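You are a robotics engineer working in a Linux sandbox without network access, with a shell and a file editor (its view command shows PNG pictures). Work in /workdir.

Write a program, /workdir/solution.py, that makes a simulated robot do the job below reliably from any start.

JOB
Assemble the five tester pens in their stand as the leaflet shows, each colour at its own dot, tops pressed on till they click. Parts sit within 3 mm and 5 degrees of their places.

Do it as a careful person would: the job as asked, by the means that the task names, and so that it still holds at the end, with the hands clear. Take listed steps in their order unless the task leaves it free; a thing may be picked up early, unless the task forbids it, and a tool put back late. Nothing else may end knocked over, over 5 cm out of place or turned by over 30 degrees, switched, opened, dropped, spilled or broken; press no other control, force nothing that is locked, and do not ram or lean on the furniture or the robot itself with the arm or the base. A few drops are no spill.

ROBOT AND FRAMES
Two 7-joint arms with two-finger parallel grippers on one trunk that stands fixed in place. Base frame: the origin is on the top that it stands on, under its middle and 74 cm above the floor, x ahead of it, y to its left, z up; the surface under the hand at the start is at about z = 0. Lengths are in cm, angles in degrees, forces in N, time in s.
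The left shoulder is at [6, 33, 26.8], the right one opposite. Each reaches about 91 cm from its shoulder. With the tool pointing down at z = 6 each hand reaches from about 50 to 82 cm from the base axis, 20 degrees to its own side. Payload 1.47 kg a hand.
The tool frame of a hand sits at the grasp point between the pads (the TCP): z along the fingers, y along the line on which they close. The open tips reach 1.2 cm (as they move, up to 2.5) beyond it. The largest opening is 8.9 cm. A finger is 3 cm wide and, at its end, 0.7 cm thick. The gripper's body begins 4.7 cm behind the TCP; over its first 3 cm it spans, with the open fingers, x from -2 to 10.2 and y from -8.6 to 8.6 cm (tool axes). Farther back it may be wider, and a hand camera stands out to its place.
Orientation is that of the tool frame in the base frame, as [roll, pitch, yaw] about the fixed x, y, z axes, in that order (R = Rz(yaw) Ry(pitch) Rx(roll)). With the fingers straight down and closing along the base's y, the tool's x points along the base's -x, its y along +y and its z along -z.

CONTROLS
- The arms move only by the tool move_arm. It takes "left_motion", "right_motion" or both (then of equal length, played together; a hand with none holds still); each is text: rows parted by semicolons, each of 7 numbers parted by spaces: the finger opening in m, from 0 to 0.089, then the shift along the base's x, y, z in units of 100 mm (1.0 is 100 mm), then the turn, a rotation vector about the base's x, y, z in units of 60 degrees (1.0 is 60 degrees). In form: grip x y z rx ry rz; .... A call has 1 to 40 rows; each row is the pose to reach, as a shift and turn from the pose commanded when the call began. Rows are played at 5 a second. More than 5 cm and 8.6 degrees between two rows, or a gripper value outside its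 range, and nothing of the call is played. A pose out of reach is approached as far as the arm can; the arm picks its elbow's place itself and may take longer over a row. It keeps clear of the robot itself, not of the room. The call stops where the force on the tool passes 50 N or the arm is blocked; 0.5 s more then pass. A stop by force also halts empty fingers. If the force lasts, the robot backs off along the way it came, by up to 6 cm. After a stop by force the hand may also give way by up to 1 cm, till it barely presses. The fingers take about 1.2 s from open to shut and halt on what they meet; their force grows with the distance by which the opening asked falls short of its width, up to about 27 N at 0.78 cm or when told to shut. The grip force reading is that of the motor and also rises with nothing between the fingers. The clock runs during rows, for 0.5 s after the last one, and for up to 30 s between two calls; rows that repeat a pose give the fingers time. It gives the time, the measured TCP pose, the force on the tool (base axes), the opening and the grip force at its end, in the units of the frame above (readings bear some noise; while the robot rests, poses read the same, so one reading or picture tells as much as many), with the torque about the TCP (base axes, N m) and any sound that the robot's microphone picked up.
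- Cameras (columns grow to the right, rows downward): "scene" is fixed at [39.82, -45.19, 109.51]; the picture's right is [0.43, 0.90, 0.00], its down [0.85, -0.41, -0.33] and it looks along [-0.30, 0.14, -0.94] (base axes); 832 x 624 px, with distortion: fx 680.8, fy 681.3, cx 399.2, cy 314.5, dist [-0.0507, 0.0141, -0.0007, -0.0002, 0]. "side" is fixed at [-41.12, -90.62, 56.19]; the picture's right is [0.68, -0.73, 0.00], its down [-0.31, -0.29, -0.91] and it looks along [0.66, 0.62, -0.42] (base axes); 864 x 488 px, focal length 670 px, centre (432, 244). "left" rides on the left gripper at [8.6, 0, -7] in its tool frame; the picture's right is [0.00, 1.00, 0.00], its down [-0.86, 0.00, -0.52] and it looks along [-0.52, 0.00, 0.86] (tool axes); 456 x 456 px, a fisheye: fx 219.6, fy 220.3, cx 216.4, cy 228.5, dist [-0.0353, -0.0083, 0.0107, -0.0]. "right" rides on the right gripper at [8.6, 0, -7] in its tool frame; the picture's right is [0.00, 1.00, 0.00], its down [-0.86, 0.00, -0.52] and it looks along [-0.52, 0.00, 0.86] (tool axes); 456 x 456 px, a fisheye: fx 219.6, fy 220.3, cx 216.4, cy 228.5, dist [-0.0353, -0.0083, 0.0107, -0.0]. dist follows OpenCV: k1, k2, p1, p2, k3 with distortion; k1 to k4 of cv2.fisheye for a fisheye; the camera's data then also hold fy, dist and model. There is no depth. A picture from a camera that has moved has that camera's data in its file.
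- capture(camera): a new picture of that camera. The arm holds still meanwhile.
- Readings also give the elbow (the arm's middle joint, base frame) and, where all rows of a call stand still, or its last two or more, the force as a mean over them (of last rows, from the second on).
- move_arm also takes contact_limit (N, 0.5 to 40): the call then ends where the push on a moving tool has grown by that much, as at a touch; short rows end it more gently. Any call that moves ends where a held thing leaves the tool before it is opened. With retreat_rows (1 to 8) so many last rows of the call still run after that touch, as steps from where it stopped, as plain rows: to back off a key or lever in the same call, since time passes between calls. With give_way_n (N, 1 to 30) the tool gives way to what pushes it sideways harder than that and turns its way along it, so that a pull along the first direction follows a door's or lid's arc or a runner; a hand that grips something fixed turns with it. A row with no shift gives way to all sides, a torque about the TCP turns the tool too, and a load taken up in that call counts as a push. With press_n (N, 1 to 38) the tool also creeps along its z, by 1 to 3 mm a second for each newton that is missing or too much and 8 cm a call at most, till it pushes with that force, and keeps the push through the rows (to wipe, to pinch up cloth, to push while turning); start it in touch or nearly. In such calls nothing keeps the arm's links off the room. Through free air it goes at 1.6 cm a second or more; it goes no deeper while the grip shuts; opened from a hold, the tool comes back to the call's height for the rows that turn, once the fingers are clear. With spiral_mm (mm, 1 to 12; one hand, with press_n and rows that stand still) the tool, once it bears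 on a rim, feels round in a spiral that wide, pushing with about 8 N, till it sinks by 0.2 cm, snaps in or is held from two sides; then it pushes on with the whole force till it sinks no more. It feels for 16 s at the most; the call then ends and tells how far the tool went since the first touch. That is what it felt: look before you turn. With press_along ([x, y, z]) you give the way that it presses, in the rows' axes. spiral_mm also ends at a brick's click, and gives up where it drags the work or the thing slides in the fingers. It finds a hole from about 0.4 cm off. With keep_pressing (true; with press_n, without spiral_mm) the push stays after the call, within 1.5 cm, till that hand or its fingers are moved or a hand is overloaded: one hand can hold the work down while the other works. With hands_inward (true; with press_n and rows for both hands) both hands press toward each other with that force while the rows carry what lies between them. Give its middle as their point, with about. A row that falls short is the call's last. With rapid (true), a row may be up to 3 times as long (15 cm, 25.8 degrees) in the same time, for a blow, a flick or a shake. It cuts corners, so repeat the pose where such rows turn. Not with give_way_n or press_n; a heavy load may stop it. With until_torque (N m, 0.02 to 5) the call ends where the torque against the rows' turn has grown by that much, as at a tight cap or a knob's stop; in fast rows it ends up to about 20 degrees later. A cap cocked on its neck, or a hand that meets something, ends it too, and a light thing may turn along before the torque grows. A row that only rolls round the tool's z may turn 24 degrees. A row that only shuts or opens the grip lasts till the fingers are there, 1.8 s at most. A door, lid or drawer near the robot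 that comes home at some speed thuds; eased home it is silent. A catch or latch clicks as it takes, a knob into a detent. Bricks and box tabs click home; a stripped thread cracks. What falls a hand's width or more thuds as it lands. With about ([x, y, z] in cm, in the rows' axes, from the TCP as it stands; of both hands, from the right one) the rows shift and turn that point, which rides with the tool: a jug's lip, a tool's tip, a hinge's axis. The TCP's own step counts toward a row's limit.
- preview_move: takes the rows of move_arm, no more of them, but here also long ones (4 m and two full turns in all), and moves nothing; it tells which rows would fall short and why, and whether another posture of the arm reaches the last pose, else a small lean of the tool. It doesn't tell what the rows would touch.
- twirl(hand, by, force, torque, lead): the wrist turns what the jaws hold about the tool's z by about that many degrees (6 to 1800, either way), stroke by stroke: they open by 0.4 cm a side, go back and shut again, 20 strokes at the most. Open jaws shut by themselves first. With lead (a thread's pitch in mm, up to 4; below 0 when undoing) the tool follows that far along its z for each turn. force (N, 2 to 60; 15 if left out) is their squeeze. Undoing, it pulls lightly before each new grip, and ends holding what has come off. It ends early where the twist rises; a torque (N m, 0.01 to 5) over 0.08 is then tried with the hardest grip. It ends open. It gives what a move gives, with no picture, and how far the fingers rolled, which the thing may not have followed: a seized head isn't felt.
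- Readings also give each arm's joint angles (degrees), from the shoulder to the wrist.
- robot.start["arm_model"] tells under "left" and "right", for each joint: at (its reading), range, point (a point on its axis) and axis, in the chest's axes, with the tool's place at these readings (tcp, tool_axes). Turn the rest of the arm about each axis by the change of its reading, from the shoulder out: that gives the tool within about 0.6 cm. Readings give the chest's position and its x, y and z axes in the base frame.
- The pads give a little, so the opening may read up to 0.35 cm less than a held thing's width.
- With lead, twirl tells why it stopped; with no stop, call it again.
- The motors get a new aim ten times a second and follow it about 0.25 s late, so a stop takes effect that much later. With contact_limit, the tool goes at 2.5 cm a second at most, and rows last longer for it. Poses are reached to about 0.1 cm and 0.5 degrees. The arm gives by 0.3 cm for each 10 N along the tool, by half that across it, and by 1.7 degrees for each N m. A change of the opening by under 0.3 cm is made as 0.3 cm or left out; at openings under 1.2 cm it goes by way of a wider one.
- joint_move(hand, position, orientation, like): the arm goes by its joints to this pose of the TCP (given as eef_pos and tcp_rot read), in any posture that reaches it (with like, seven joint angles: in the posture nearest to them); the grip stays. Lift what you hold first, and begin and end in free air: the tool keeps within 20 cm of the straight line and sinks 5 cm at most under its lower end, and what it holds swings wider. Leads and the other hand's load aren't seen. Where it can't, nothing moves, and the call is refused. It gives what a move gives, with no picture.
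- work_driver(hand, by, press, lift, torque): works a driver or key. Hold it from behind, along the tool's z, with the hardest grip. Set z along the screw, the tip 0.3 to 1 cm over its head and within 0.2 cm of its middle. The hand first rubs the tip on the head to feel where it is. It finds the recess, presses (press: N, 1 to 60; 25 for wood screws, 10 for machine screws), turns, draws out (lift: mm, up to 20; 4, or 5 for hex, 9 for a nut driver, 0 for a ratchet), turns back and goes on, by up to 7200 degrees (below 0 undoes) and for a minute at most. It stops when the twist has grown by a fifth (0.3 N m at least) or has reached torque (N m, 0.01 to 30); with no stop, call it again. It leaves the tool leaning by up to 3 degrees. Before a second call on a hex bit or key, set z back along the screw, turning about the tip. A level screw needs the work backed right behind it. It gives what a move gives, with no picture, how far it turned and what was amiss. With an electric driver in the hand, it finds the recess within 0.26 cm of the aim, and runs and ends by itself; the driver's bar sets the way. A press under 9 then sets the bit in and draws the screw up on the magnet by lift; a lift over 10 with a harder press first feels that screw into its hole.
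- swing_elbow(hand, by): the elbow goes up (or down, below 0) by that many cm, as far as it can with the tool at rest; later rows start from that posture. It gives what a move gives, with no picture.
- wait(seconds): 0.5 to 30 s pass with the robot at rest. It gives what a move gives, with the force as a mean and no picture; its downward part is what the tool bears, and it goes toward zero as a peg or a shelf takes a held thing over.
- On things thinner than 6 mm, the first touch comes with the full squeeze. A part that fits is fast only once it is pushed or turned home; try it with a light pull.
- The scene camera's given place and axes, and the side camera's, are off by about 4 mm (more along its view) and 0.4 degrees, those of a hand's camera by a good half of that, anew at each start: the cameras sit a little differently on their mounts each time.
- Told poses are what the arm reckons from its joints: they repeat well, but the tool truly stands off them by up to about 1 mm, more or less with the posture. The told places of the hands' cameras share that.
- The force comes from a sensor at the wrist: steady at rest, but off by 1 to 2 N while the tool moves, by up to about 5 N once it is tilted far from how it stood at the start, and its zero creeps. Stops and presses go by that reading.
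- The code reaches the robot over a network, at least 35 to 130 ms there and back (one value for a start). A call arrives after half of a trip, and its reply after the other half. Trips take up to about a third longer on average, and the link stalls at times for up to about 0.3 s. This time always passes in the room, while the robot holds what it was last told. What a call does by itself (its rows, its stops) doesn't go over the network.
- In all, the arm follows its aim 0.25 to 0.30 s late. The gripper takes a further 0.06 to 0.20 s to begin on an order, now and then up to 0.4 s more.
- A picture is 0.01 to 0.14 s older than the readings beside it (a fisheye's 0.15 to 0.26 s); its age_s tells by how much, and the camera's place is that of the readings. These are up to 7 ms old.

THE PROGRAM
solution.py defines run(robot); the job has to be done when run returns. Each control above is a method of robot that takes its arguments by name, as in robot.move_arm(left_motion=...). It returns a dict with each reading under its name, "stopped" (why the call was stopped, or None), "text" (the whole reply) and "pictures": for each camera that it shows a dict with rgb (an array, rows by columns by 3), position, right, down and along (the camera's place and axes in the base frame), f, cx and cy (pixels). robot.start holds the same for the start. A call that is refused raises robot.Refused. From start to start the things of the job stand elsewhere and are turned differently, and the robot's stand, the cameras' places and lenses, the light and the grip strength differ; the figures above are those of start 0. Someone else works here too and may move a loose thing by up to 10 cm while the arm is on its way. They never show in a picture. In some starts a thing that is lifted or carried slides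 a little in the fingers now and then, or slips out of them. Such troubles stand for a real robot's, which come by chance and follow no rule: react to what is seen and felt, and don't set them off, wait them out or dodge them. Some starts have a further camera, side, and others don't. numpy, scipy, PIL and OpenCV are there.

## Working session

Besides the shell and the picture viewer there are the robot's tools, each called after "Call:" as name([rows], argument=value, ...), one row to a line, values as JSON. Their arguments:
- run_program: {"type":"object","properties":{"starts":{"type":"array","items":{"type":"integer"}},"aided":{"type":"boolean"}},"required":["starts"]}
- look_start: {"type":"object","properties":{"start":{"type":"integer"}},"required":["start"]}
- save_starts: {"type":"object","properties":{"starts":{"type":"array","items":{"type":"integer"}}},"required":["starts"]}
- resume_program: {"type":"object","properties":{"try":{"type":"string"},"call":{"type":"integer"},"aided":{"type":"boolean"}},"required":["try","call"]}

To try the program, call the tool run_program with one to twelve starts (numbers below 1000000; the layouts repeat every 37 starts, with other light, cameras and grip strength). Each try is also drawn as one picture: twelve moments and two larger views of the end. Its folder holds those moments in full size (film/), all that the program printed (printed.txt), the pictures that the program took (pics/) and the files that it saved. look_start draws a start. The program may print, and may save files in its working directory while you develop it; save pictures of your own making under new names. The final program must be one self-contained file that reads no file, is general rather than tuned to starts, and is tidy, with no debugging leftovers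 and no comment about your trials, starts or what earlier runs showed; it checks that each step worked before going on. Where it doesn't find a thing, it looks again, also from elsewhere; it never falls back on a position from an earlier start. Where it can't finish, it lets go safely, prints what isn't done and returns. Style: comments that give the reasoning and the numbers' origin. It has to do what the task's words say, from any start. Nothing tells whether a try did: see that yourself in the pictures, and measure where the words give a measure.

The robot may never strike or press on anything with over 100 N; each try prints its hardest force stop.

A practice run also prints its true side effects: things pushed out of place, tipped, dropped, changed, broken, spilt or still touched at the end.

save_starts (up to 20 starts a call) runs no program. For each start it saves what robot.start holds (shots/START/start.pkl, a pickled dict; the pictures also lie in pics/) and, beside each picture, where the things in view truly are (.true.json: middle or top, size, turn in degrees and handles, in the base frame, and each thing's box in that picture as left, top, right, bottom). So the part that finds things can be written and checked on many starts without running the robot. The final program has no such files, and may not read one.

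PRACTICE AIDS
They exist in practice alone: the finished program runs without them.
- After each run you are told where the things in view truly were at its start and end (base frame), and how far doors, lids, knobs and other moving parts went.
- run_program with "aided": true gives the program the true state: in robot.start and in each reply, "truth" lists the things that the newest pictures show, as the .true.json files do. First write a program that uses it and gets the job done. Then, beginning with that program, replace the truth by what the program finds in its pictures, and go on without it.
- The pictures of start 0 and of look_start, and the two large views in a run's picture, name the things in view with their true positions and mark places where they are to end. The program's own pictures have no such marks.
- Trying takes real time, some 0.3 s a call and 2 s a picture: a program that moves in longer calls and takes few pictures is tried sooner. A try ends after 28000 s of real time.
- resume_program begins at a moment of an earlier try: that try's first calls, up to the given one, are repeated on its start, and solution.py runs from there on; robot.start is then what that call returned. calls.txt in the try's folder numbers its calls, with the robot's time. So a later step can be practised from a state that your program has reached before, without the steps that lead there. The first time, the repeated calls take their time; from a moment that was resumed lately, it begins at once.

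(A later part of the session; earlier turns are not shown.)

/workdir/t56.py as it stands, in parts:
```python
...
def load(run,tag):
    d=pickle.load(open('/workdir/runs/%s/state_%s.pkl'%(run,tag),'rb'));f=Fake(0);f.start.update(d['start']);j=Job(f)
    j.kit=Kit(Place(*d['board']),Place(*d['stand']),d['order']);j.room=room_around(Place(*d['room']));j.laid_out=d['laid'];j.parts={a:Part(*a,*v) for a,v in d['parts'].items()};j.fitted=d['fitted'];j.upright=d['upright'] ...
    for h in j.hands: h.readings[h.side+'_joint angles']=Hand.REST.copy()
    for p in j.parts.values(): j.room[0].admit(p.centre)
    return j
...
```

Call:
run_program(starts=[324,333,336,340,343,347,350,353,356,359,364,367], aided=true)

```text
start 324: the program ran to its end; ended at 1328 s after 792 calls; force stops 0; side effects: none; picture: runs/060_start324/film.png
truly, at the start (base frame, cm): black pen barrel middle [21.9, 17.4, 2.7], turned -90.0 degrees; bare black refill middle [25.5, -26.4, 6.6], turned -90.0 degrees; blue pen barrel middle [21.9, 30.0, 2.7], turned -90.0 degrees; bare blue refill middle [25.5, -38.8, 6.6], turned -90.0 degrees; red pen barrel middle [21.9, 21.6, 2.7], turned -90.0 degrees; bare red refill middle [25.5, -30.4, 6.6], turned -90.0 degrees; green pen barrel middle [21.9, 13.2, 2.7], turned -90.0 degrees; bare green refill middle [25.5, -22.2, 6.6], turned -90.0 degrees; orange pen barrel middle [21.9, 25.8, 2.7], turned -90.0 degrees; bare orange refill middle [25.5, -34.7, 6.6], turned -90.0 degrees; black pen top middle [17.6, -30.5, 3.5], turned -90.0 degrees; blue pen top middle [21.2, -32.1, 1.5], turned -5.0 degrees; red pen top middle [20.8, -35.3, 1.5], turned 15.0 degrees; green pen top middle [14.7, -23.1, 1.5], turned -31.0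 degrees; orange pen top middle [17.6, -26.3, 3.5], turned -90.0 degrees; tester pen leaflet middle [44.3, -2.4, 13.3], turned -96.0 degrees
truly, at the end (base frame, cm): black pen barrel middle [21.4, 7.3, 7.4], turned 119.0 degrees; bare black refill middle [21.5, 7.3, 6.9], turned -76.0 degrees; blue pen barrel middle [21.5, 3.1, 7.4], turned 115.0 degrees; bare blue refill middle [21.5, 3.1, 6.9], turned -121.0 degrees; red pen barrel middle [21.6, -1.2, 7.4], turned 111.0 degrees; bare red refill middle [21.5, -1.2, 6.9], turned -103.0 degrees; green pen barrel middle [21.6, -5.3, 7.4], turned 113.0 degrees; bare green refill middle [21.6, -5.3, 6.9], turned -78.0 degrees; orange pen barrel middle [21.6, -9.5, 7.4], turned 114.0 degrees; bare orange refill middle [21.6, -9.6, 6.9], turned -104.0 degrees; black pen top middle [21.4, 7.3, 14.3], turned 162.0 degrees; blue pen top middle [21.5, 3.1, 14.3], turned -26.0 degrees; red pen top middle [21.6, -1.2, 14.3], turned 0.0 degrees; green pen top middle [21.6, -5.3, 14.3], turned 117.0 degrees; orange pen top middle [21.6, -9.5, 14.3], turned -92.0 degrees
truly, parts that move: door lever turns from 0 (shut) to 40 (open) degrees: -0 at the start, -0 to -0 on the way, -0 at the end
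#430 push r [  5.  24. -90. -10.] [0.01 4.6 ] f 15 c1.8 gone 4.3
  #460 review stand [20.71 -1.18  5.93] 0.7 board [21.66 -1.11  0.92] 0.6
  #553 other posture [ -8. -72. -54. 127.  73. -39. 108.] [-24. -54. -57. 133.  61. -20. 134.]
  #585 feel ('top', 'green') 0.00* 0.68*
#596 push l [  8.5  14.  -90.   -0.1] [ 0.07 -6.4 ] f 4 c1.9 gone 6.4
#613 push l [  5.   24.  -90.   -0.1] [ 0.05 -4.4 ] f 4 c2.3 gone 4.4
#628 push l [ 5.  24.  90.   0.1] [ 0.03 -2.4 ] f 4 c5.4 gone 2.4
#741 take top red l [38.   2.3 -1. ] c2.7/10 op 2.3 [-0.02  0.04 -0.07] tilt 90
END missing [] n 792 cpu 109

start 333: the program ran to its end; ended at 1526 s after 860 calls; force stops 0; side effects: none; picture: runs/060_start333/film.png
truly, at the start (base frame, cm): black pen barrel middle [21.9, 7.4, 2.7], turned -90.0 degrees; bare black refill middle [25.5, -36.4, 6.6], turned -90.0 degrees; blue pen barrel middle [21.9, 20.0, 2.7], turned -90.0 degrees; bare blue refill middle [25.5, -48.8, 6.6], turned -90.0 degrees; red pen barrel middle [21.9, 11.6, 2.7], turned -90.0 degrees; bare red refill middle [25.5, -40.4, 6.6], turned -90.0 degrees; green pen barrel middle [21.9, 3.2, 2.7], turned -90.0 degrees; bare green refill middle [25.5, -32.2, 6.6], turned -90.0 degrees; orange pen barrel middle [21.9, 15.8, 2.7], turned -90.0 degrees; bare orange refill middle [25.5, -44.7, 6.6], turned -90.0 degrees; black pen top middle [22.9, -38.9, 1.5], turned 17.0 degrees; blue pen top middle [22.9, -48.0, 1.5], turned -16.0 degrees; red pen top middle [26.1, -54.4, 0.8], turned -112.0 degrees; green pen top middle [18.4, -26.7, 1.5], turned 93.0 degrees; orange pen top middle [21.0, -28.6, 1.5], turned 160.0 degrees; sign post middle [9.8, -86.7, 7.0], turned -90.0 degrees
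truly, at the end (base frame, cm): black pen barrel middle [23.3, -6.1, 7.4], turned 129.0 degrees; bare black refill middle [23.3, -6.1, 6.9], turned -30.0 degrees; blue pen barrel middle [23.5, -10.4, 7.4], turned 129.0 degrees; bare blue refill middle [23.5, -10.4, 6.9], turned -18.0 degrees; red pen barrel middle [23.7, -14.5, 7.4], turned 122.0 degrees; bare red refill middle [29.2, -40.3, 6.5], turned -87.0 degrees; bare green refill middle [23.9, -18.9, 6.9], turned -75.0 degrees; orange pen barrel middle [24.2, -23.0, 7.4], turned 125.0 degrees; bare orange refill middle [24.2, -23.0, 6.9], turned 1.0 degrees; black pen top middle [23.3, -6.1, 14.3], turned 105.0 degrees; blue pen top middle [23.5, -10.4, 14.3], turned 85.0 degrees; red pen top middle [28.7, -55.8, 0.6], turned 148.0 degrees; green pen top middle [23.9, -18.8, 14.3], turned -98.0 degrees; orange pen top middle [24.2, -23.0, 14.3], turned -122.0 degrees
Setback: the fingers met something on their way down
  #212 move l [21.66, -14.41, 14.93] F [0.1, 0.2, 0.9] w 3.28 ['stopped in row 6 (left han
Setback: the fingers met something on their way down
  #227 move l [21.62, -14.56, 14.95] F [0.3, 0.6, 0.9] w 3.28 ['stopped in row 7 (left han
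Setback: the fingers met something on their way down
  #239 move l [21.61, -14.48, 14.91] F [0.3, 0.2, 1.0] w 3.28 ['stopped in row 6 (left han
Setback: the fingers met something on their way down
  #253 move l [21.62, -14.51, 14.92] F [0.1, 0.3, 1.1] w 3.28 ['stopped in row 7 (left han
Setback: the fingers met something on their way down
  #264 move l [21.63, -14.58, 14.92] F [0.2, 0.4, 1.4] w 3.28 ['stopped in row 6 (left han
Setback: the fingers met something on their way down
  #278 move l [21.61, -14.49, 14.94] F [0.3, 0.1, 0.7] w 3.28 ['stopped in row 7 (left han
Setback: the fingers met something on their way down
  #290 move l [21.68, -14.57, 14.93] F [0.1, 0.3, 1.1] w 3.28 ['stopped in row 6 (left han
Setback: the fingers met something on their way down
  #307 move l [21.61, -14.47, 14.95] F [0.1, 0.2, 0.9] w 3.28 ['stopped in row 6 (left han
  #422 REFUSED right 
#454 push r [  5.  24. -90. -40.] [ 4.6 -0. ] f 15 c5.6 gone 4.4
  #489 review stand [ 22.89 -14.69   5.94] 2.9 board [ 23.96 -14.59   0.94] 3.0
  #578 other posture [ -1. -68.   2. 155. -15. -38. 134.] [ 35. -65.   6. 153.  34. -43.  74.]
#639 push l [  5.  24. -90. -10.] [ 0.34 -6.39] f 4 c5.4 gone 6.3
#689 take top orange r [  8. -40.] c8.0/12 op 2.1 [-0.04  0.02 -0.09] tilt 90
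  #719 other posture [ 15. -57. -61. 148.  93.  48. 141.] [-10. -32. -47. 148. 103.  75. 145.]
#730 take top green l [ 8. 10.] c5.6/10 op 4.4 [-0.01 -0.06 -0.09] tilt 90
  #748 move l [20.77, -28.36, 3.66] F [0.1, 0.1, 1.3] w 1.25 ['stopped in row 2 (left hand): the held thing left the tool; the commanded pose is now the measured one']
  #832 seat top orange 3 [ 0.15 -0.14 -0.16] true [ 0.08  0.04 -0.04]
  #832 straighten top orange
  #858 seat top orange 3 [ 0.11 -0.11 -0.08] true [ 0.08  0.04 -0.04]
END missing [('refill', 'red'), ('top', 'red')] n 860 cpu 126

start 336: the program ran to its end; ended at 1023 s after 578 calls; force stops 0; side effects: none; picture: runs/060_start336/film.png
truly, at the start (base frame, cm): black pen barrel middle [31.9, 7.4, 2.7], turned -90.0 degrees; bare black refill middle [35.5, -36.4, 6.6], turned -90.0 degrees; blue pen barrel middle [31.9, 20.0, 2.7], turned -90.0 degrees; bare blue refill middle [35.5, -48.8, 6.6], turned -90.0 degrees; red pen barrel middle [31.9, 11.6, 2.7], turned -90.0 degrees; bare red refill middle [35.5, -40.4, 6.6], turned -90.0 degrees; green pen barrel middle [31.9, 3.2, 2.7], turned -90.0 degrees; bare green refill middle [35.5, -32.2, 6.6], turned -90.0 degrees; orange pen barrel middle [31.9, 15.8, 2.7], turned -90.0 degrees; bare orange refill middle [35.5, -44.7, 6.6], turned -90.0 degrees; black pen top middle [31.0, -39.2, 1.5], turned -39.0 degrees; blue pen top middle [24.6, -49.4, 1.5], turned -28.0 degrees; red pen top middle [27.8, -54.4, 0.8], turned -119.0 degrees; green pen top middle [25.1, -29.5, 1.5], turned 160.0 degrees; orange pen top middle [27.6, -36.3, 3.5], turned -90.0 degrees; tester pen leaflet middle [56.3, -20.8, 13.3], turned -91.0 degrees
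truly, at the end (base frame, cm): black pen barrel middle [31.6, -6.1, 7.4], turned -112.0 degrees; bare black refill middle [31.6, -6.0, 6.9], turned -42.0 degrees; blue pen barrel middle [31.5, -10.3, 7.4], turned -112.0 degrees; bare blue refill middle [31.5, -10.3, 6.9], turned -33.0 degrees; red pen barrel middle [31.5, -14.5, 7.4], turned -108.0 degrees; bare red refill middle [31.5, -14.5, 6.9], turned -49.0 degrees; green pen barrel middle [31.6, -18.7, 7.4], turned -136.0 degrees; bare green refill middle [31.6, -18.7, 6.9], turned -80.0 degrees; orange pen barrel middle [31.6, -22.9, 7.4], turned 119.0 degrees; bare orange refill middle [31.6, -22.9, 6.9], turned -163.0 degrees; black pen top middle [31.6, -6.1, 14.3], turned 69.0 degrees; blue pen top middle [31.5, -10.3, 14.3], turned 108.0 degrees; red pen top middle [31.5, -14.5, 14.3], turned 131.0 degrees; green pen top middle [31.6, -18.7, 14.3], turned 155.0 degrees; orange pen top middle [31.6, -22.9, 14.3], turned -75.0 degrees
END missing [] n 578 cpu 71

start 340: the program ran to its end; ended at 1247 s after 734 calls; force stops 0; side effects: none; picture: runs/060_start340/film.png
truly, at the start (base frame, cm): black pen barrel middle [21.9, 12.4, 2.7], turned -90.0 degrees; bare black refill middle [25.5, -31.4, 6.6], turned -90.0 degrees; blue pen barrel middle [21.9, 25.0, 2.7], turned -90.0 degrees; bare blue refill middle [25.5, -43.8, 6.6], turned -90.0 degrees; red pen barrel middle [21.9, 16.6, 2.7], turned -90.0 degrees; bare red refill middle [25.5, -35.4, 6.6], turned -90.0 degrees; green pen barrel middle [21.9, 8.2, 2.7], turned -90.0 degrees; bare green refill middle [25.5, -27.2, 6.6], turned -90.0 degrees; orange pen barrel middle [21.9, 20.8, 2.7], turned -90.0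 degrees; bare orange refill middle [25.5, -39.7, 6.6], turned -90.0 degrees; black pen top middle [17.6, -35.5, 3.5], turned -90.0 degrees; blue pen top middle [22.8, -41.2, 1.5], turned -15.0 degrees; red pen top middle [22.2, -45.1, 1.5], turned -5.0 degrees; green pen top middle [17.6, -27.1, 3.5], turned -90.0 degrees; orange pen top middle [15.0, -32.1, 1.5], turned -4.0 degrees; sign post middle [9.8, -81.7, 7.0], turned -90.0 degrees
truly, at the end (base frame, cm): black pen barrel middle [23.1, -1.2, 7.4], turned 115.0 degrees; bare black refill middle [23.1, -1.2, 6.9], turned -53.0 degrees; blue pen barrel middle [23.4, -5.5, 7.4], turned 131.0 degrees; bare blue refill middle [23.5, -5.5, 6.9], turned -38.0 degrees; red pen barrel middle [23.6, -9.7, 7.4], turned 115.0 degrees; bare red refill middle [23.6, -9.6, 6.9], turned -31.0 degrees; green pen barrel middle [23.8, -13.7, 7.4], turned 125.0 degrees; bare green refill middle [23.9, -13.7, 6.9], turned -88.0 degrees; orange pen barrel middle [24.0, -18.1, 7.4], turned 114.0 degrees; bare orange refill middle [24.0, -18.0, 6.9], turned -54.0 degrees; black pen top middle [23.1, -1.2, 14.3], turned 176.0 degrees; blue pen top middle [23.4, -5.5, 14.3], turned -15.0 degrees; red pen top middle [23.6, -9.7, 14.3], turned -163.0 degrees; green pen top middle [23.8, -13.7, 14.3], turned 170.0 degrees; orange pen top middle [24.0, -18.1, 14.3], turned 119.0 degrees
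#440 push l [ 5. 24. 90. 32.] [4.6  0.01] f 15 c5.2 gone 4.1
  #474 review stand [22.72 -9.66  5.91] 3.1 board [23.75 -9.6   0.9 ] 2.9
#612 push l [  5.   24.  -90.    0.1] [ 0.2 -3.9] f 4 c3.0 gone 3.8
END missing [] n 734 cpu 111

start 343: the program ran to its end; ended at 940 s after 546 calls; force stops 0; side effects: none; picture: runs/060_start343/film.png
truly, at the start (base frame, cm): black pen barrel middle [21.9, 27.4, 2.7], turned -90.0 degrees; bare black refill middle [25.5, -16.3, 6.6], turned -90.0 degrees; blue pen barrel middle [21.9, 40.0, 2.7], turned -90.0 degrees; bare blue refill middle [25.5, -28.8, 6.6], turned -90.0 degrees; red pen barrel middle [21.9, 31.6, 2.7], turned -90.0 degrees; bare red refill middle [25.5, -20.4, 6.6], turned -90.0 degrees; green pen barrel middle [21.9, 23.2, 2.7], turned -90.0 degrees; bare green refill middle [25.5, -12.1, 6.6], turned -90.0 degrees; orange pen barrel middle [21.9, 35.8, 2.7], turned -90.0 degrees; bare orange refill middle [25.5, -24.6, 6.6], turned -90.0 degrees; black pen top middle [17.6, -20.5, 3.5], turned -90.0 degrees; blue pen top middle [21.9, -26.0, 1.5], turned 50.0 degrees; red pen top middle [21.7, -31.5, 1.5], turned -35.0 degrees; green pen top middle [17.6, -12.1, 3.5], turned -90.0 degrees; orange pen top middle [17.6, -16.3, 3.5], turned -90.0 degrees; tester pen leaflet middle [49.4, 7.2, 13.3], turned -92.0 degrees
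truly, at the end (base frame, cm): black pen barrel middle [21.6, 13.9, 7.4], turned 122.0 degrees; bare black refill middle [21.6, 13.9, 6.9], turned -92.0 degrees; blue pen barrel middle [21.6, 9.8, 7.4], turned 119.0 degrees; bare blue refill middle [21.6, 9.8, 6.9], turned -71.0 degrees; red pen barrel middle [21.6, 5.6, 7.4], turned 123.0 degrees; bare red refill middle [21.6, 5.6, 6.9], turned -72.0 degrees; green pen barrel middle [21.6, 1.3, 7.4], turned 122.0 degrees; bare green refill middle [21.6, 1.3, 6.9], turned -79.0 degrees; orange pen barrel middle [21.6, -3.0, 7.4], turned 113.0 degrees; bare orange refill middle [21.6, -3.0, 6.9], turned -83.0 degrees; black pen top middle [21.6, 13.9, 14.3], turned -84.0 degrees; blue pen top middle [21.6, 9.8, 14.3], turned -130.0 degrees; red pen top middle [21.6, 5.6, 14.3], turned -20.0 degrees; green pen top middle [21.6, 1.3, 14.3], turned -93.0 degrees; orange pen top middle [21.6, -3.0, 14.3], turned -156.0 degrees
  #520 seat top orange 3 [ 0.1  -0.13 -0.07] true [ 0.03 -0.15 -0.07]
  #520 straighten top orange
END missing [] n 546 cpu 68

start 347: the program ran to its end; ended at 997 s after 593 calls; force stops 0; side effects: none; picture: runs/060_start347/film.png
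truly, at the start (base frame, cm): black pen barrel middle [31.9, 27.4, 2.7], turned -90.0 degrees; bare black refill middle [35.5, -16.3, 6.6], turned -90.0 degrees; blue pen barrel middle [31.9, 40.0, 2.7], turned -90.0 degrees; bare blue refill middle [35.5, -28.8, 6.6], turned -90.0 degrees; red pen barrel middle [31.9, 31.6, 2.7], turned -90.0 degrees; bare red refill middle [35.5, -20.4, 6.6], turned -90.0 degrees; green pen barrel middle [31.9, 23.2, 2.7], turned -90.0 degrees; bare green refill middle [35.5, -12.1, 6.6], turned -90.0 degrees; orange pen barrel middle [31.9, 35.8, 2.7], turned -90.0 degrees; bare orange refill middle [35.5, -24.6, 6.6], turned -90.0 degrees; black pen top middle [31.3, -21.6, 1.5], turned -33.0 degrees; blue pen top middle [25.1, -23.9, 1.5], turned -6.0 degrees; red pen top middle [24.6, -28.4, 1.5], turned -27.0 degrees; green pen top middle [27.6, -12.1, 3.5], turned -90.0 degrees; orange pen top middle [27.6, -16.3, 3.5], turned -90.0 degrees; tester pen leaflet middle [56.3, 2.8, 13.3], turned -86.0 degrees
truly, at the end (base frame, cm): black pen barrel middle [31.5, 14.0, 7.4], turned -66.0 degrees; bare black refill middle [31.5, 14.0, 6.9], turned -53.0 degrees; blue pen barrel middle [31.6, 9.8, 7.4], turned -69.0 degrees; bare blue refill middle [31.6, 9.8, 6.9], turned -14.0 degrees; red pen barrel middle [31.6, 5.6, 7.4], turned -57.0 degrees; bare red refill middle [31.6, 5.6, 6.9], turned -73.0 degrees; green pen barrel middle [31.6, 1.3, 7.4], turned -75.0 degrees; bare green refill middle [31.6, 1.3, 6.9], turned -84.0 degrees; orange pen barrel middle [31.6, -2.8, 7.4], turned -93.0 degrees; bare orange refill middle [31.7, -2.8, 6.9], turned -37.0 degrees; black pen top middle [31.5, 14.0, 14.3], turned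 89.0 degrees; blue pen top middle [31.6, 9.8, 14.3], turned 44.0 degrees; red pen top middle [31.6, 5.6, 14.3], turned -72.0 degrees; green pen top middle [31.6, 1.3, 14.3], turned -33.0 degrees; orange pen top middle [31.6, -2.8, 14.3], turned -49.0 degrees
  #453 HELD off black top [-0.01  0.01  0.04] tilt 101
#471 push l [  8.5  14.  -90.  -10. ] [-0.02 -5.9 ] f 4 c5.0 gone 5.9
#488 push l [ 8.5 14.  90.   0.1] [-0.01 -4.4 ] f 4 c1.2 gone 4.4
END missing [] n 593 cpu 69

start 350: the program ran to its end; ended at 1393 s after 825 calls; force stops 0; side effects: none; picture: runs/060_start350/film.png
truly, at the start (base frame, cm): black pen barrel middle [21.9, 7.4, 2.7], turned -90.0 degrees; bare black refill middle [25.5, -36.4, 6.6], turned -90.0 degrees; blue pen barrel middle [21.9, 20.0, 2.7], turned -90.0 degrees; bare blue refill middle [25.5, -48.8, 6.6], turned -90.0 degrees; red pen barrel middle [21.9, 11.6, 2.7], turned -90.0 degrees; bare red refill middle [25.5, -40.4, 6.6], turned -90.0 degrees; green pen barrel middle [21.9, 3.2, 2.7], turned -90.0 degrees; bare green refill middle [25.5, -32.2, 6.6], turned -90.0 degrees; orange pen barrel middle [21.9, 15.8, 2.7], turned -90.0 degrees; bare orange refill middle [25.5, -44.7, 6.6], turned -90.0 degrees; black pen top middle [17.6, -40.5, 3.5], turned -90.0 degrees; blue pen top middle [21.0, -42.5, 1.5], turned -2.0 degrees; red pen top middle [15.5, -56.0, 0.6], turned -129.0 degrees; green pen top middle [14.9, -31.6, 1.5], turned -2.0 degrees; orange pen top middle [21.5, -37.9, 1.5], turned -46.0 degrees; tester pen leaflet middle [45.1, -7.2, 13.3], turned -95.0 degrees
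truly, at the end (base frame, cm): black pen barrel middle [23.4, -6.1, 7.4], turned 132.0 degrees; bare black refill middle [23.4, -6.1, 6.9], turned -59.0 degrees; blue pen barrel middle [23.7, -10.4, 7.4], turned 133.0 degrees; bare blue refill middle [23.7, -10.4, 6.9], turned -17.0 degrees; red pen barrel middle [23.9, -14.4, 7.4], turned 112.0 degrees; bare red refill middle [24.0, -14.4, 6.9], turned -57.0 degrees; green pen barrel middle [24.2, -18.8, 7.4], turned 118.0 degrees; bare green refill middle [24.2, -18.8, 6.9], turned -73.0 degrees; orange pen barrel middle [24.4, -22.9, 7.4], turned 139.0 degrees; bare orange refill middle [24.4, -22.9, 6.9], turned -52.0 degrees; black pen top middle [23.4, -6.1, 14.3], turned 174.0 degrees; blue pen top middle [23.7, -10.4, 14.3], turned -166.0 degrees; red pen top middle [23.9, -14.4, 14.3], turned 89.0 degrees; green pen top middle [24.2, -18.8, 14.3], turned 162.0 degrees; orange pen top middle [24.4, -22.9, 14.3], turned -91.0 degrees
Setback: the fingers met something on their way down
  #187 move l [21.65, -22.81, 14.92] F [-0.3, 0.2, 1.1] w 3.25 ['stopped in row 6 (left ha
Setback: the fingers met something on their way down
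  #212 move l [21.71, -22.87, 14.89] F [-0.3, 0.4, 0.5] w 3.2 ['stopped in row 6 (left han
Setback: the fingers met something on their way down
  #234 move l [21.67, -22.89, 14.92] F [-0.4, -0.2, 0.5] w 3.2 ['stopped in row 7 (left ha
Setback: the fingers met something on their way down
  #267 move r [21.78, -22.78, 14.94] F [0.4, 0.1, 0.4] w 3.27 ['stopped in row 6 (right ha
Setback: the fingers met something on their way down
  #293 move l [21.73, -22.8, 14.89] F [-0.6, 0.0, 1.1] w 3.2 ['stopped in row 6 (left hand
  #549 other posture [  54.  -73.  -53.  160.  -72.  -39. -107.] [ 15. -40. -34. 155. -68. -78. -86.]
#626 push r [  5.  24. -90. -40.] [4.6  0.01] f 15 c3.9 gone 4.5
  #661 review stand [ 23.12 -14.62   5.89] 3.8 board [ 24.1  -14.55   0.94] 3.4
END missing [('barrel', 'orange')] n 825 cpu 111

start 353: the program ran to its end; ended at 974 s after 568 calls; force stops 0; side effects: none; picture: runs/060_start353/film.png
truly, at the start (base frame, cm): black pen barrel middle [26.9, 7.4, 2.7], turned -90.0 degrees; bare black refill middle [30.5, -36.3, 6.6], turned -90.0 degrees; blue pen barrel middle [26.9, 20.0, 2.7], turned -90.0 degrees; bare blue refill middle [30.5, -48.8, 6.6], turned -90.0 degrees; red pen barrel middle [26.9, 11.6, 2.7], turned -90.0 degrees; bare red refill middle [30.5, -40.4, 6.6], turned -90.0 degrees; green pen barrel middle [26.9, 3.2, 2.7], turned -90.0 degrees; bare green refill middle [30.5, -32.1, 6.6], turned -90.0 degrees; orange pen barrel middle [26.9, 15.8, 2.7], turned -90.0 degrees; bare orange refill middle [30.5, -44.6, 6.6], turned -90.0 degrees; black pen top middle [22.6, -40.5, 3.5], turned -90.0 degrees; blue pen top middle [26.1, -44.1, 1.5], turned 12.0 degrees; red pen top middle [27.1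, -47.9, 1.5], turned 57.0 degrees; green pen top middle [22.6, -32.1, 3.5], turned -90.0 degrees; orange pen top middle [22.6, -36.3, 3.5], turned -90.0 degrees; tester pen leaflet middle [53.9, -7.3, 13.3], turned -86.0 degrees
truly, at the end (base frame, cm): black pen barrel middle [26.5, -6.1, 7.4], turned 112.0 degrees; bare black refill middle [26.5, -6.1, 6.9], turned -56.0 degrees; blue pen barrel middle [26.6, -10.4, 7.4], turned 158.0 degrees; bare blue refill middle [26.6, -10.4, 6.9], turned -34.0 degrees; red pen barrel middle [26.6, -14.6, 7.4], turned -112.0 degrees; bare red refill middle [26.6, -14.6, 6.9], turned -43.0 degrees; green pen barrel middle [26.6, -18.6, 7.4], turned -135.0 degrees; bare green refill middle [26.6, -18.6, 6.9], turned -124.0 degrees; orange pen barrel middle [26.6, -22.9, 7.4], turned -148.0 degrees; bare orange refill middle [26.6, -22.9, 6.9], turned -138.0 degrees; black pen top middle [26.5, -6.1, 14.3], turned -81.0 degrees; blue pen top middle [26.6, -10.4, 14.3], turned -124.0 degrees; red pen top middle [26.6, -14.6, 14.3], turned 21.0 degrees; green pen top middle [26.6, -18.7, 14.3], turned -79.0 degrees; orange pen top middle [26.6, -22.9, 14.3], turned -77.0 degrees
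#456 push r [ 8.5  0.  90.   0.1] [ 0.  -6.4] f 4 c3.0 gone 6.4
END missing [] n 568 cpu 63

start 356: the program ran to its end; ended at 1044 s after 648 calls; force stops 0; side effects: none; picture: runs/060_start356/film.png
truly, at the start (base frame, cm): black pen barrel middle [21.9, 27.4, 2.7], turned -90.0 degrees; bare black refill middle [25.5, -16.3, 6.6], turned -90.0 degrees; blue pen barrel middle [21.9, 40.0, 2.7], turned -90.0 degrees; bare blue refill middle [25.5, -28.8, 6.6], turned -90.0 degrees; red pen barrel middle [21.9, 31.6, 2.7], turned -90.0 degrees; bare red refill middle [25.5, -20.4, 6.6], turned -90.0 degrees; green pen barrel middle [21.9, 23.2, 2.7], turned -90.0 degrees; bare green refill middle [25.5, -12.1, 6.6], turned -90.0 degrees; orange pen barrel middle [21.9, 35.8, 2.7], turned -90.0 degrees; bare orange refill middle [25.5, -24.6, 6.6], turned -90.0 degrees; black pen top middle [20.7, -19.2, 1.5], turned 7.0 degrees; blue pen top middle [22.7, -24.5, 1.5], turned -23.0 degrees; red pen top middle [19.8, -31.8, 1.5], turned -94.0 degrees; green pen top middle [17.6, -12.1, 3.5], turned -90.0 degrees; orange pen top middle [17.6, -16.3, 3.5], turned -90.0 degrees; tester pen leaflet middle [46.5, 6.5, 13.3], turned -87.0 degrees
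truly, at the end (base frame, cm): black pen barrel middle [21.7, 13.9, 7.4], turned 110.0 degrees; bare black refill middle [21.7, 13.9, 6.9], turned -81.0 degrees; blue pen barrel middle [21.6, 9.7, 7.4], turned 111.0 degrees; bare blue refill middle [21.6, 9.7, 6.9], turned -116.0 degrees; red pen barrel middle [21.6, 5.6, 7.4], turned 126.0 degrees; green pen barrel middle [21.6, 1.3, 7.4], turned 159.0 degrees; bare green refill middle [21.6, 1.3, 6.9], turned -121.0 degrees; orange pen barrel middle [21.7, -2.9, 7.4], turned 112.0 degrees; bare orange refill middle [21.7, -2.9, 6.9], turned -72.0 degrees; black pen top middle [21.6, 13.9, 14.3], turned 60.0 degrees; blue pen top middle [21.6, 9.7, 14.3], turned 29.0 degrees; red pen top middle [21.6, 5.5, 14.3], turned 56.0 degrees; green pen top middle [21.6, 1.3, 14.3], turned 124.0 degrees; orange pen top middle [21.7, -2.9, 14.3], turned 135.0 degrees
  #451 REFUSED left 
#555 push l [ 5.5  0.  90.   0.1] [-0.03 -6.4 ] f 4 c2.8 gone 6.4
  #619 seat top orange 3 [ 0.17 -0.01 -0.07] true [ 0.09  0.07 -0.01]
  #619 straighten top orange
END missing [] n 648 cpu 70

start 359: the program ran to its end; ended at 922 s after 525 calls; force stops 0; side effects: none; picture: runs/060_start359/film.png
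truly, at the start (base frame, cm): black pen barrel middle [26.9, 7.4, 2.7], turned -90.0 degrees; bare black refill middle [30.5, -36.4, 6.6], turned -90.0 degrees; blue pen barrel middle [26.9, 20.0, 2.7], turned -90.0 degrees; bare blue refill middle [30.5, -48.8, 6.6], turned -90.0 degrees; red pen barrel middle [26.9, 11.6, 2.7], turned -90.0 degrees; bare red refill middle [30.5, -40.4, 6.6], turned -90.0 degrees; green pen barrel middle [26.9, 3.2, 2.7], turned -90.0 degrees; bare green refill middle [30.5, -32.2, 6.6], turned -90.0 degrees; orange pen barrel middle [26.9, 15.8, 2.7], turned -90.0 degrees; bare orange refill middle [30.5, -44.7, 6.6], turned -90.0 degrees; black pen top middle [22.6, -40.5, 3.5], turned -90.0 degrees; blue pen top middle [22.6, -44.7, 3.5], turned -90.0 degrees; red pen top middle [32.0, -56.4, 0.6], turned 105.0 degrees; green pen top middle [22.6, -32.1, 3.5], turned -90.0 degrees; orange pen top middle [26.8, -37.6, 1.5], turned 153.0 degrees; tester pen leaflet middle [51.0, -4.8, 13.3], turned -95.0 degrees
truly, at the end (base frame, cm): black pen barrel middle [26.6, -6.1, 7.4], turned 131.0 degrees; bare black refill middle [26.6, -6.1, 6.9], turned -48.0 degrees; blue pen barrel middle [26.6, -10.3, 7.4], turned 158.0 degrees; bare blue refill middle [26.7, -10.3, 6.9], turned -37.0 degrees; red pen barrel middle [26.5, -14.6, 7.4], turned -112.0 degrees; bare red refill middle [26.5, -14.5, 6.9], turned -52.0 degrees; green pen barrel middle [26.5, -18.7, 7.4], turned -113.0 degrees; bare green refill middle [26.5, -18.7, 6.9], turned -56.0 degrees; orange pen barrel middle [26.6, -23.0, 7.4], turned -153.0 degrees; bare orange refill middle [26.6, -23.0, 6.9], turned -48.0 degrees; black pen top middle [26.6, -6.1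, 14.3], turned -142.0 degrees; blue pen top middle [26.6, -10.3, 14.3], turned -162.0 degrees; red pen top middle [26.5, -14.6, 14.3], turned 76.0 degrees; green pen top middle [26.5, -18.7, 14.3], turned -57.0 degrees; orange pen top middle [26.6, -23.0, 14.3], turned -91.0 degrees
END missing [] n 525 cpu 54

start 364: the program ran to its end; ended at 906 s after 526 calls; force stops 0; side effects: none; picture: runs/060_start364/film.png
truly, at the start (base frame, cm): black pen barrel middle [21.9, 27.4, 2.7], turned -90.0 degrees; bare black refill middle [25.5, -16.3, 6.6], turned -90.0 degrees; blue pen barrel middle [21.9, 40.0, 2.7], turned -90.0 degrees; bare blue refill middle [25.5, -28.8, 6.6], turned -90.0 degrees; red pen barrel middle [21.9, 31.6, 2.7], turned -90.0 degrees; bare red refill middle [25.5, -20.4, 6.6], turned -90.0 degrees; green pen barrel middle [21.9, 23.2, 2.7], turned -90.0 degrees; bare green refill middle [25.5, -12.1, 6.6], turned -90.0 degrees; orange pen barrel middle [21.9, 35.8, 2.7], turned -90.0 degrees; bare orange refill middle [25.5, -24.6, 6.6], turned -90.0 degrees; black pen top middle [17.6, -20.5, 3.5], turned -90.0 degrees; blue pen top middle [22.0, -22.3, 1.5], turned 48.0 degrees; red pen top middle [24.9, -32.2, 1.5], turned 78.0 degrees; green pen top middle [17.6, -12.1, 3.5], turned -90.0 degrees; orange pen top middle [17.6, -16.3, 3.5], turned -90.0 degrees; tester pen leaflet middle [45.6, 3.5, 13.3], turned -90.0 degrees
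truly, at the end (base frame, cm): black pen barrel middle [21.6, 13.9, 7.4], turned 123.0 degrees; bare black refill middle [21.6, 13.9, 6.9], turned -94.0 degrees; blue pen barrel middle [21.7, 9.7, 7.4], turned 118.0 degrees; bare blue refill middle [21.7, 9.7, 6.9], turned -73.0 degrees; red pen barrel middle [21.6, 5.6, 7.4], turned 116.0 degrees; bare red refill middle [21.6, 5.6, 6.9], turned -72.0 degrees; green pen barrel middle [21.5, 1.4, 7.4], turned 111.0 degrees; bare green refill middle [21.6, 1.4, 6.9], turned -82.0 degrees; orange pen barrel middle [21.6, -2.8, 7.4], turned 127.0 degrees; bare orange refill middle [21.6, -2.8, 6.9], turned -85.0 degrees; black pen top middle [21.7, 13.9, 14.3], turned -84.0 degrees; blue pen top middle [21.7, 9.7, 14.3], turned 178.0 degrees; red pen top middle [21.6, 5.6, 14.3], turned 70.0 degrees; green pen top middle [21.5, 1.4, 14.3], turned -93.0 degrees; orange pen top middle [21.6, -2.8, 14.3], turned -88.0 degrees
END missing [] n 526 cpu 53

start 367: the program ran to its end; ended at 1116 s after 650 calls; force stops 0; side effects: none; picture: runs/060_start367/film.png
truly, at the start (base frame, cm): black pen barrel middle [21.9, 7.4, 2.7], turned -90.0 degrees; bare black refill middle [25.5, -36.4, 6.6], turned -90.0 degrees; blue pen barrel middle [21.9, 20.0, 2.7], turned -90.0 degrees; bare blue refill middle [25.5, -48.8, 6.6], turned -90.0 degrees; red pen barrel middle [21.9, 11.6, 2.7], turned -90.0 degrees; bare red refill middle [25.5, -40.4, 6.6], turned -90.0 degrees; green pen barrel middle [21.9, 3.2, 2.7], turned -90.0 degrees; bare green refill middle [25.5, -32.2, 6.6], turned -90.0 degrees; orange pen barrel middle [21.9, 15.8, 2.7], turned -90.0 degrees; bare orange refill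 middle [25.5, -44.7, 6.6], turned -90.0 degrees; black pen top middle [17.6, -40.5, 3.5], turned -90.0 degrees; blue pen top middle [22.6, -47.1, 1.5], turned -24.0 degrees; red pen top middle [14.9, -52.8, 1.5], turned 52.0 degrees; green pen top middle [17.6, -32.1, 3.5], turned -90.0 degrees; orange pen top middle [17.6, -36.3, 3.5], turned -90.0 degrees; sign post middle [9.8, -86.7, 7.0], turned -90.0 degrees
truly, at the end (base frame, cm): black pen barrel middle [21.5, -6.1, 7.4], turned 119.0 degrees; bare black refill middle [21.6, -6.1, 6.9], turned -20.0 degrees; blue pen barrel middle [21.5, -10.3, 7.4], turned 164.0 degrees; bare blue refill middle [21.6, -10.3, 6.9], turned -29.0 degrees; red pen barrel middle [21.6, -14.5, 7.4], turned 120.0 degrees; bare red refill middle [21.5, -14.5, 6.9], turned -66.0 degrees; green pen barrel middle [21.6, -18.7, 7.4], turned 110.0 degrees; bare green refill middle [21.6, -18.7, 6.9], turned -67.0 degrees; orange pen barrel middle [21.5, -22.8, 7.4], turned 118.0 degrees; bare orange refill middle [21.6, -22.8, 6.9], turned -8.0 degrees; black pen top middle [21.5, -6.1, 14.3], turned -117.0 degrees; blue pen top middle [21.5, -10.3, 14.3], turned -165.0 degrees; red pen top middle [21.6, -14.5, 14.3], turned -169.0 degrees; green pen top middle [21.6, -18.7, 14.3], turned -37.0 degrees; orange pen top middle [21.5, -22.8, 14.3], turned -86.0 degrees
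  #409 move l [18.47, -31.61, 13.65] F [0.0, 0.0, -0.7] w 0.37 ['stopped in row 5 (left hand): the held thing left the tool; the commanded pose is now the measured one']
Setback: the green top slipped from the fingers
  #410 move l [18.46, -31.6, 13.63] F [0.0, -0.2, -0.5] w 0.37 []
  #411 search top green
Setback: the fingers closed to 0.4 cm on the blue top
  #540 move r [19.68, -57.25, 2.94] F [-0.6, 0.7, 0.4] w 2.31 []
END missing [] n 650 cpu 96
```

```bash
cd /workdir && sed -n '/#195 /,/#230 /p' runs/060_start333/all.txt | cut -c1-230 | sed 's/the force on the tool changed by as much.*li/TOUCH/'; cat > t87.py <<'E'
from t23 import *
for e in pickle.load(open('/workdir/runs/%s/log.pkl'%sys.argv[1],'rb')):
    t=e['truth']
    if int(sys.argv[2])<e['n']<int(sys.argv[3]): print(e['n'],e['tag'],e['side'][0],e['kit'][2].round(2),[(k[:3],t[k]['centre'],t[k]['tilt']) for k in t if k.endswith('barrel') and t[k]['centre'][2]>5])
E
OMP_NUM_THREADS=1 python t87.py 060_start333 150 330 | cut -c1-260
```

```text
  #195 join l [21.6, -10.22, 19.57] F [0.4, 0.4, 0.1] w 3.28 [] <genexpr> travel [47.0, 0.1, 23.2, 122.4, -0.1, 57.6, -109.9]
  #196 move l [21.59, -10.24, 16.62] F [0.3, 0.2, 0.3] w 3.28 [] reach lower [47.1, 2.5, 23.4, 125.0, -1.3, 52.8, -108.8]
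  #197 move l [21.56, -10.23, 14.58] F [0.1, 0.4, 0.2] w 3.28 [] lower straighten [47.1, 4.4, 23.4, 126.6, -2.4, 49.5, -108.0]
  #198 move l [21.55, -10.23, 14.58] F [0.3, 0.2, 0.1] w 1.16 [] set_opening straighten [47.1, 4.4, 23.4, 126.6, -2.4, 49.4, -108.1]
  #199 move l [21.55, -10.23, 14.58] F [0.1, 0.3, 0.1] w 2.2 [] set_opening straighten [47.1, 4.4, 23.4, 126.6, -2.4, 49.4, -108.0]
  #200 move l [21.57, -10.22, 19.61] F [0.2, 0.4, 0.3] w 2.2 [] straighten f [46.6, 0.1, 23.6, 122.4, -0.1, 57.6, -109.8]
  #201 move l [21.57, -10.23, 19.61] F [0.2, 0.3, 0.0] w 3.28 [] set_opening visit [46.6, 0.1, 23.6, 122.3, -0.1, 57.6, -109.8]
  #202 join l [21.63, -12.38, 19.72] F [0.2, 0.1, 0.1] w 3.28 [] <genexpr> travel [47.6, 4.1, 23.9, 117.8, -1.8, 58.5, -62.5]
  #203 join l [21.63, -14.39, 19.57] F [0.0, 0.5, 0.6] w 3.28 [] <genexpr> travel [50.1, 8.0, 22.5, 113.5, -3.4, 59.3, -16.0]
  #204 move l [21.55, -14.45, 16.56] F [-0.1, 0.3, 0.5] w 3.28 [] reach lower [50.3, 10.2, 22.5, 116.0, -4.6, 54.7, -15.2]
  #205 move l [21.58, -14.44, 14.58] F [0.1, 0.3, 0.5] w 3.28 [] lower straighten [50.4, 11.9, 22.4, 117.4, -5.5, 51.7, -14.5]
  #206 move l [21.57, -14.45, 14.59] F [0.0, 0.6, 0.7] w 1.13 [] set_opening straighten [50.4, 11.9, 22.4, 117.4, -5.5, 51.7, -14.5]
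  #207 move l [21.57, -14.45, 14.59] F [0.0, 0.6, 0.6] w 2.15 [] set_opening straighten [50.4, 11.9, 22.4, 117.4, -5.5, 51.7, -14.5]
  #208 move l [21.58, -14.45, 19.69] F [0.2, 0.6, 0.3] w 2.15 [] straighten f [49.7, 7.9, 23.1, 113.4, -3.4, 59.4, -16.0]
  #209 move l [21.59, -14.45, 19.66] F [0.1, 0.5, 0.2] w 3.28 [] set_opening visit [49.7, 7.9, 23.0, 113.4, -3.4, 59.4, -16.0]
  #210 join l [21.6, -14.45, 19.64] F [0.4, 0.4, 0.4] w 3.28 [] <genexpr> travel [54.3, 7.8, 18.2, 113.4, -2.8, 59.3, 73.9]
  #211 move l [21.59, -14.45, 16.52] F [0.4, 0.6, 0.3] w 3.28 [] reach lower [54.4, 10.0, 18.2, 116.1, -3.8, 54.6, 74.5]
  #212 move l [21.66, -14.41, 14.93] F [0.1, 0.2, 0.9] w 3.28 ['stopped in row 6 (left hand): TOUCH'] lower straighten [54.4, 11.2, 18.1, 117.4, -4.3, 52.1
  #213 move l [21.57, -14.4, 19.99] F [0.1, 0.5, 0.5] w 3.28 [] recover f [54.0, 7.5, 18.6, 113.2, -2.7, 59.9, 73.8]
  #214 join l [21.45, -14.11, 18.33] F [0.0, 0.4, 0.7] w 3.28 [] <genexpr> travel [83.4, 9.1, -12.5, 113.3, 3.2, 59.8, 114.3]
  #215 join l [21.59, -14.44, 19.61] F [0.3, 0.4, 0.4] w 3.28 [] <genexpr> travel [114.1, 10.0, -44.6, 113.6, 8.1, 59.4, 155.7]
  #216 move l [21.56, -14.38, 16.57] F [0.1, 0.5, 0.5] w 3.28 [] reach lower [112.8, 12.5, -43.2, 116.2, 10.3, 55.0, 154.0]
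  #217 move l [21.59, -14.46, 14.59] F [0.3, 0.4, 0.5] w 3.28 [] lower straighten [111.8, 14.5, -42.2, 117.5, 12.2, 52.2, 152.7]
  #218 move l [21.58, -14.46, 14.59] F [0.4, 0.3, 0.6] w 1.13 [] set_opening straighten [111.8, 14.5, -42.2, 117.5, 12.2, 52.2, 152.7]
  #219 move l [21.58, -14.46, 14.59] F [0.2, 0.4, 0.5] w 2.15 [] set_opening straighten [111.8, 14.5, -42.2, 117.5, 12.2, 52.2, 152.7]
  #220 move l [21.59, -14.38, 19.63] F [0.1, 0.5, 0.6] w 2.15 [] straighten f [112.6, 9.7, -42.8, 113.6, 7.5, 59.3, 155.9]
  #221 move l [21.6, -14.38, 19.62] F [0.2, 0.4, 0.5] w 3.28 [] set_opening visit [112.5, 9.7, -42.8, 113.6, 7.6, 59.4, 155.9]
  #222 join l [21.79, -14.34, 19.46] F [-0.1, 0.0, -0.1] w 3.28 [] <genexpr> travel [101.7, 8.5, -31.5, 113.7, 5.1, 59.0, 71.3]
  #223 join l [21.86, -14.31, 19.4] F [-0.1, 0.4, 0.6] w 3.28 [] <genexpr> travel [96.9, 8.3, -26.6, 113.6, 4.3, 59.1, -14.2]
  #224 join l [22.08, -14.36, 19.49] F [0.1, 0.5, 0.0] w 3.28 [] <genexpr> travel [87.5, 8.0, -17.0, 113.3, 2.6, 59.2, -98.8]
  #225 join l [21.57, -14.44, 19.6] F [0.3, 0.5, 0.2] w 3.28 [] <genexpr> travel [92.3, 8.0, -21.4, 113.3, 3.2, 59.4, -110.8]
  #226 move l [21.63, -14.44, 16.61] F [0.2, 0.9, 0.4] w 3.28 [] reach lower [91.5, 10.1, -20.6, 115.9, 4.1, 54.9, -111.4]
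  #227 move l [21.62, -14.56, 14.95] F [0.3, 0.6, 0.9] w 3.28 ['stopped in row 7 (left hand): TOUCH'] lower straighten [90.9, 11.4, -19.9, 117.4, 4.8, 51.8
  #228 move l [21.64, -14.56, 19.99] F [0.3, 0.3, 0.0] w 3.28 [] recover f [90.4, 7.6, -19.4, 113.1, 2.8, 59.5, -110.4]
  #229 join l [21.62, -14.55, 19.83] F [0.1, 0.6, 0.4] w 3.28 [] <genexpr> travel [90.9, 7.8, -19.9, 113.1, 2.8, 59.5, -75.8]
  #230 join l [21.58, -14.41, 19.62] F [0.1, 0.3, 0.1] w 3.28 [] <genexpr> travel [91.8, 7.9, -20.8, 113.4, 3.0, 59.4, -20.3]
153 fit l [ 20.79 -14.43   5.94] [('bla', [21.6, -6.1, 17.0], 1), ('blu', [21.6, -10.4, 7.4], 0), ('red', [21.6, -14.4, 7.4], 0), ('gre', [21.6, -18.5, 7.4], 5), ('ora', [21.6, -23.0, 7.4], 0)]
164 look_at l [ 20.79 -14.43   5.94] [('bla', [21.6, -6.2, 7.4], 0), ('blu', [21.6, -10.4, 7.4], 0), ('red', [21.6, -14.4, 7.4], 0), ('gre', [21.6, -18.5, 7.4], 5), ('ora', [21.6, -23.0, 7.4], 0)]
168 look_at l [ 20.79 -14.43   5.94] [('bla', [21.6, -6.2, 7.4], 0), ('blu', [21.6, -10.4, 7.4], 0), ('red', [21.6, -14.4, 7.4], 0), ('gre', [21.6, -18.5, 7.4], 5), ('ora', [21.6, -23.0, 7.4], 0)]
171 look_at l [ 20.79 -14.43   5.94] [('bla', [21.6, -6.2, 7.4], 0), ('blu', [21.6, -10.4, 7.4], 0), ('red', [21.6, -14.4, 7.4], 0), ('gre', [21.6, -18.5, 7.4], 5), ('ora', [21.6, -23.0, 7.4], 0)]
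```

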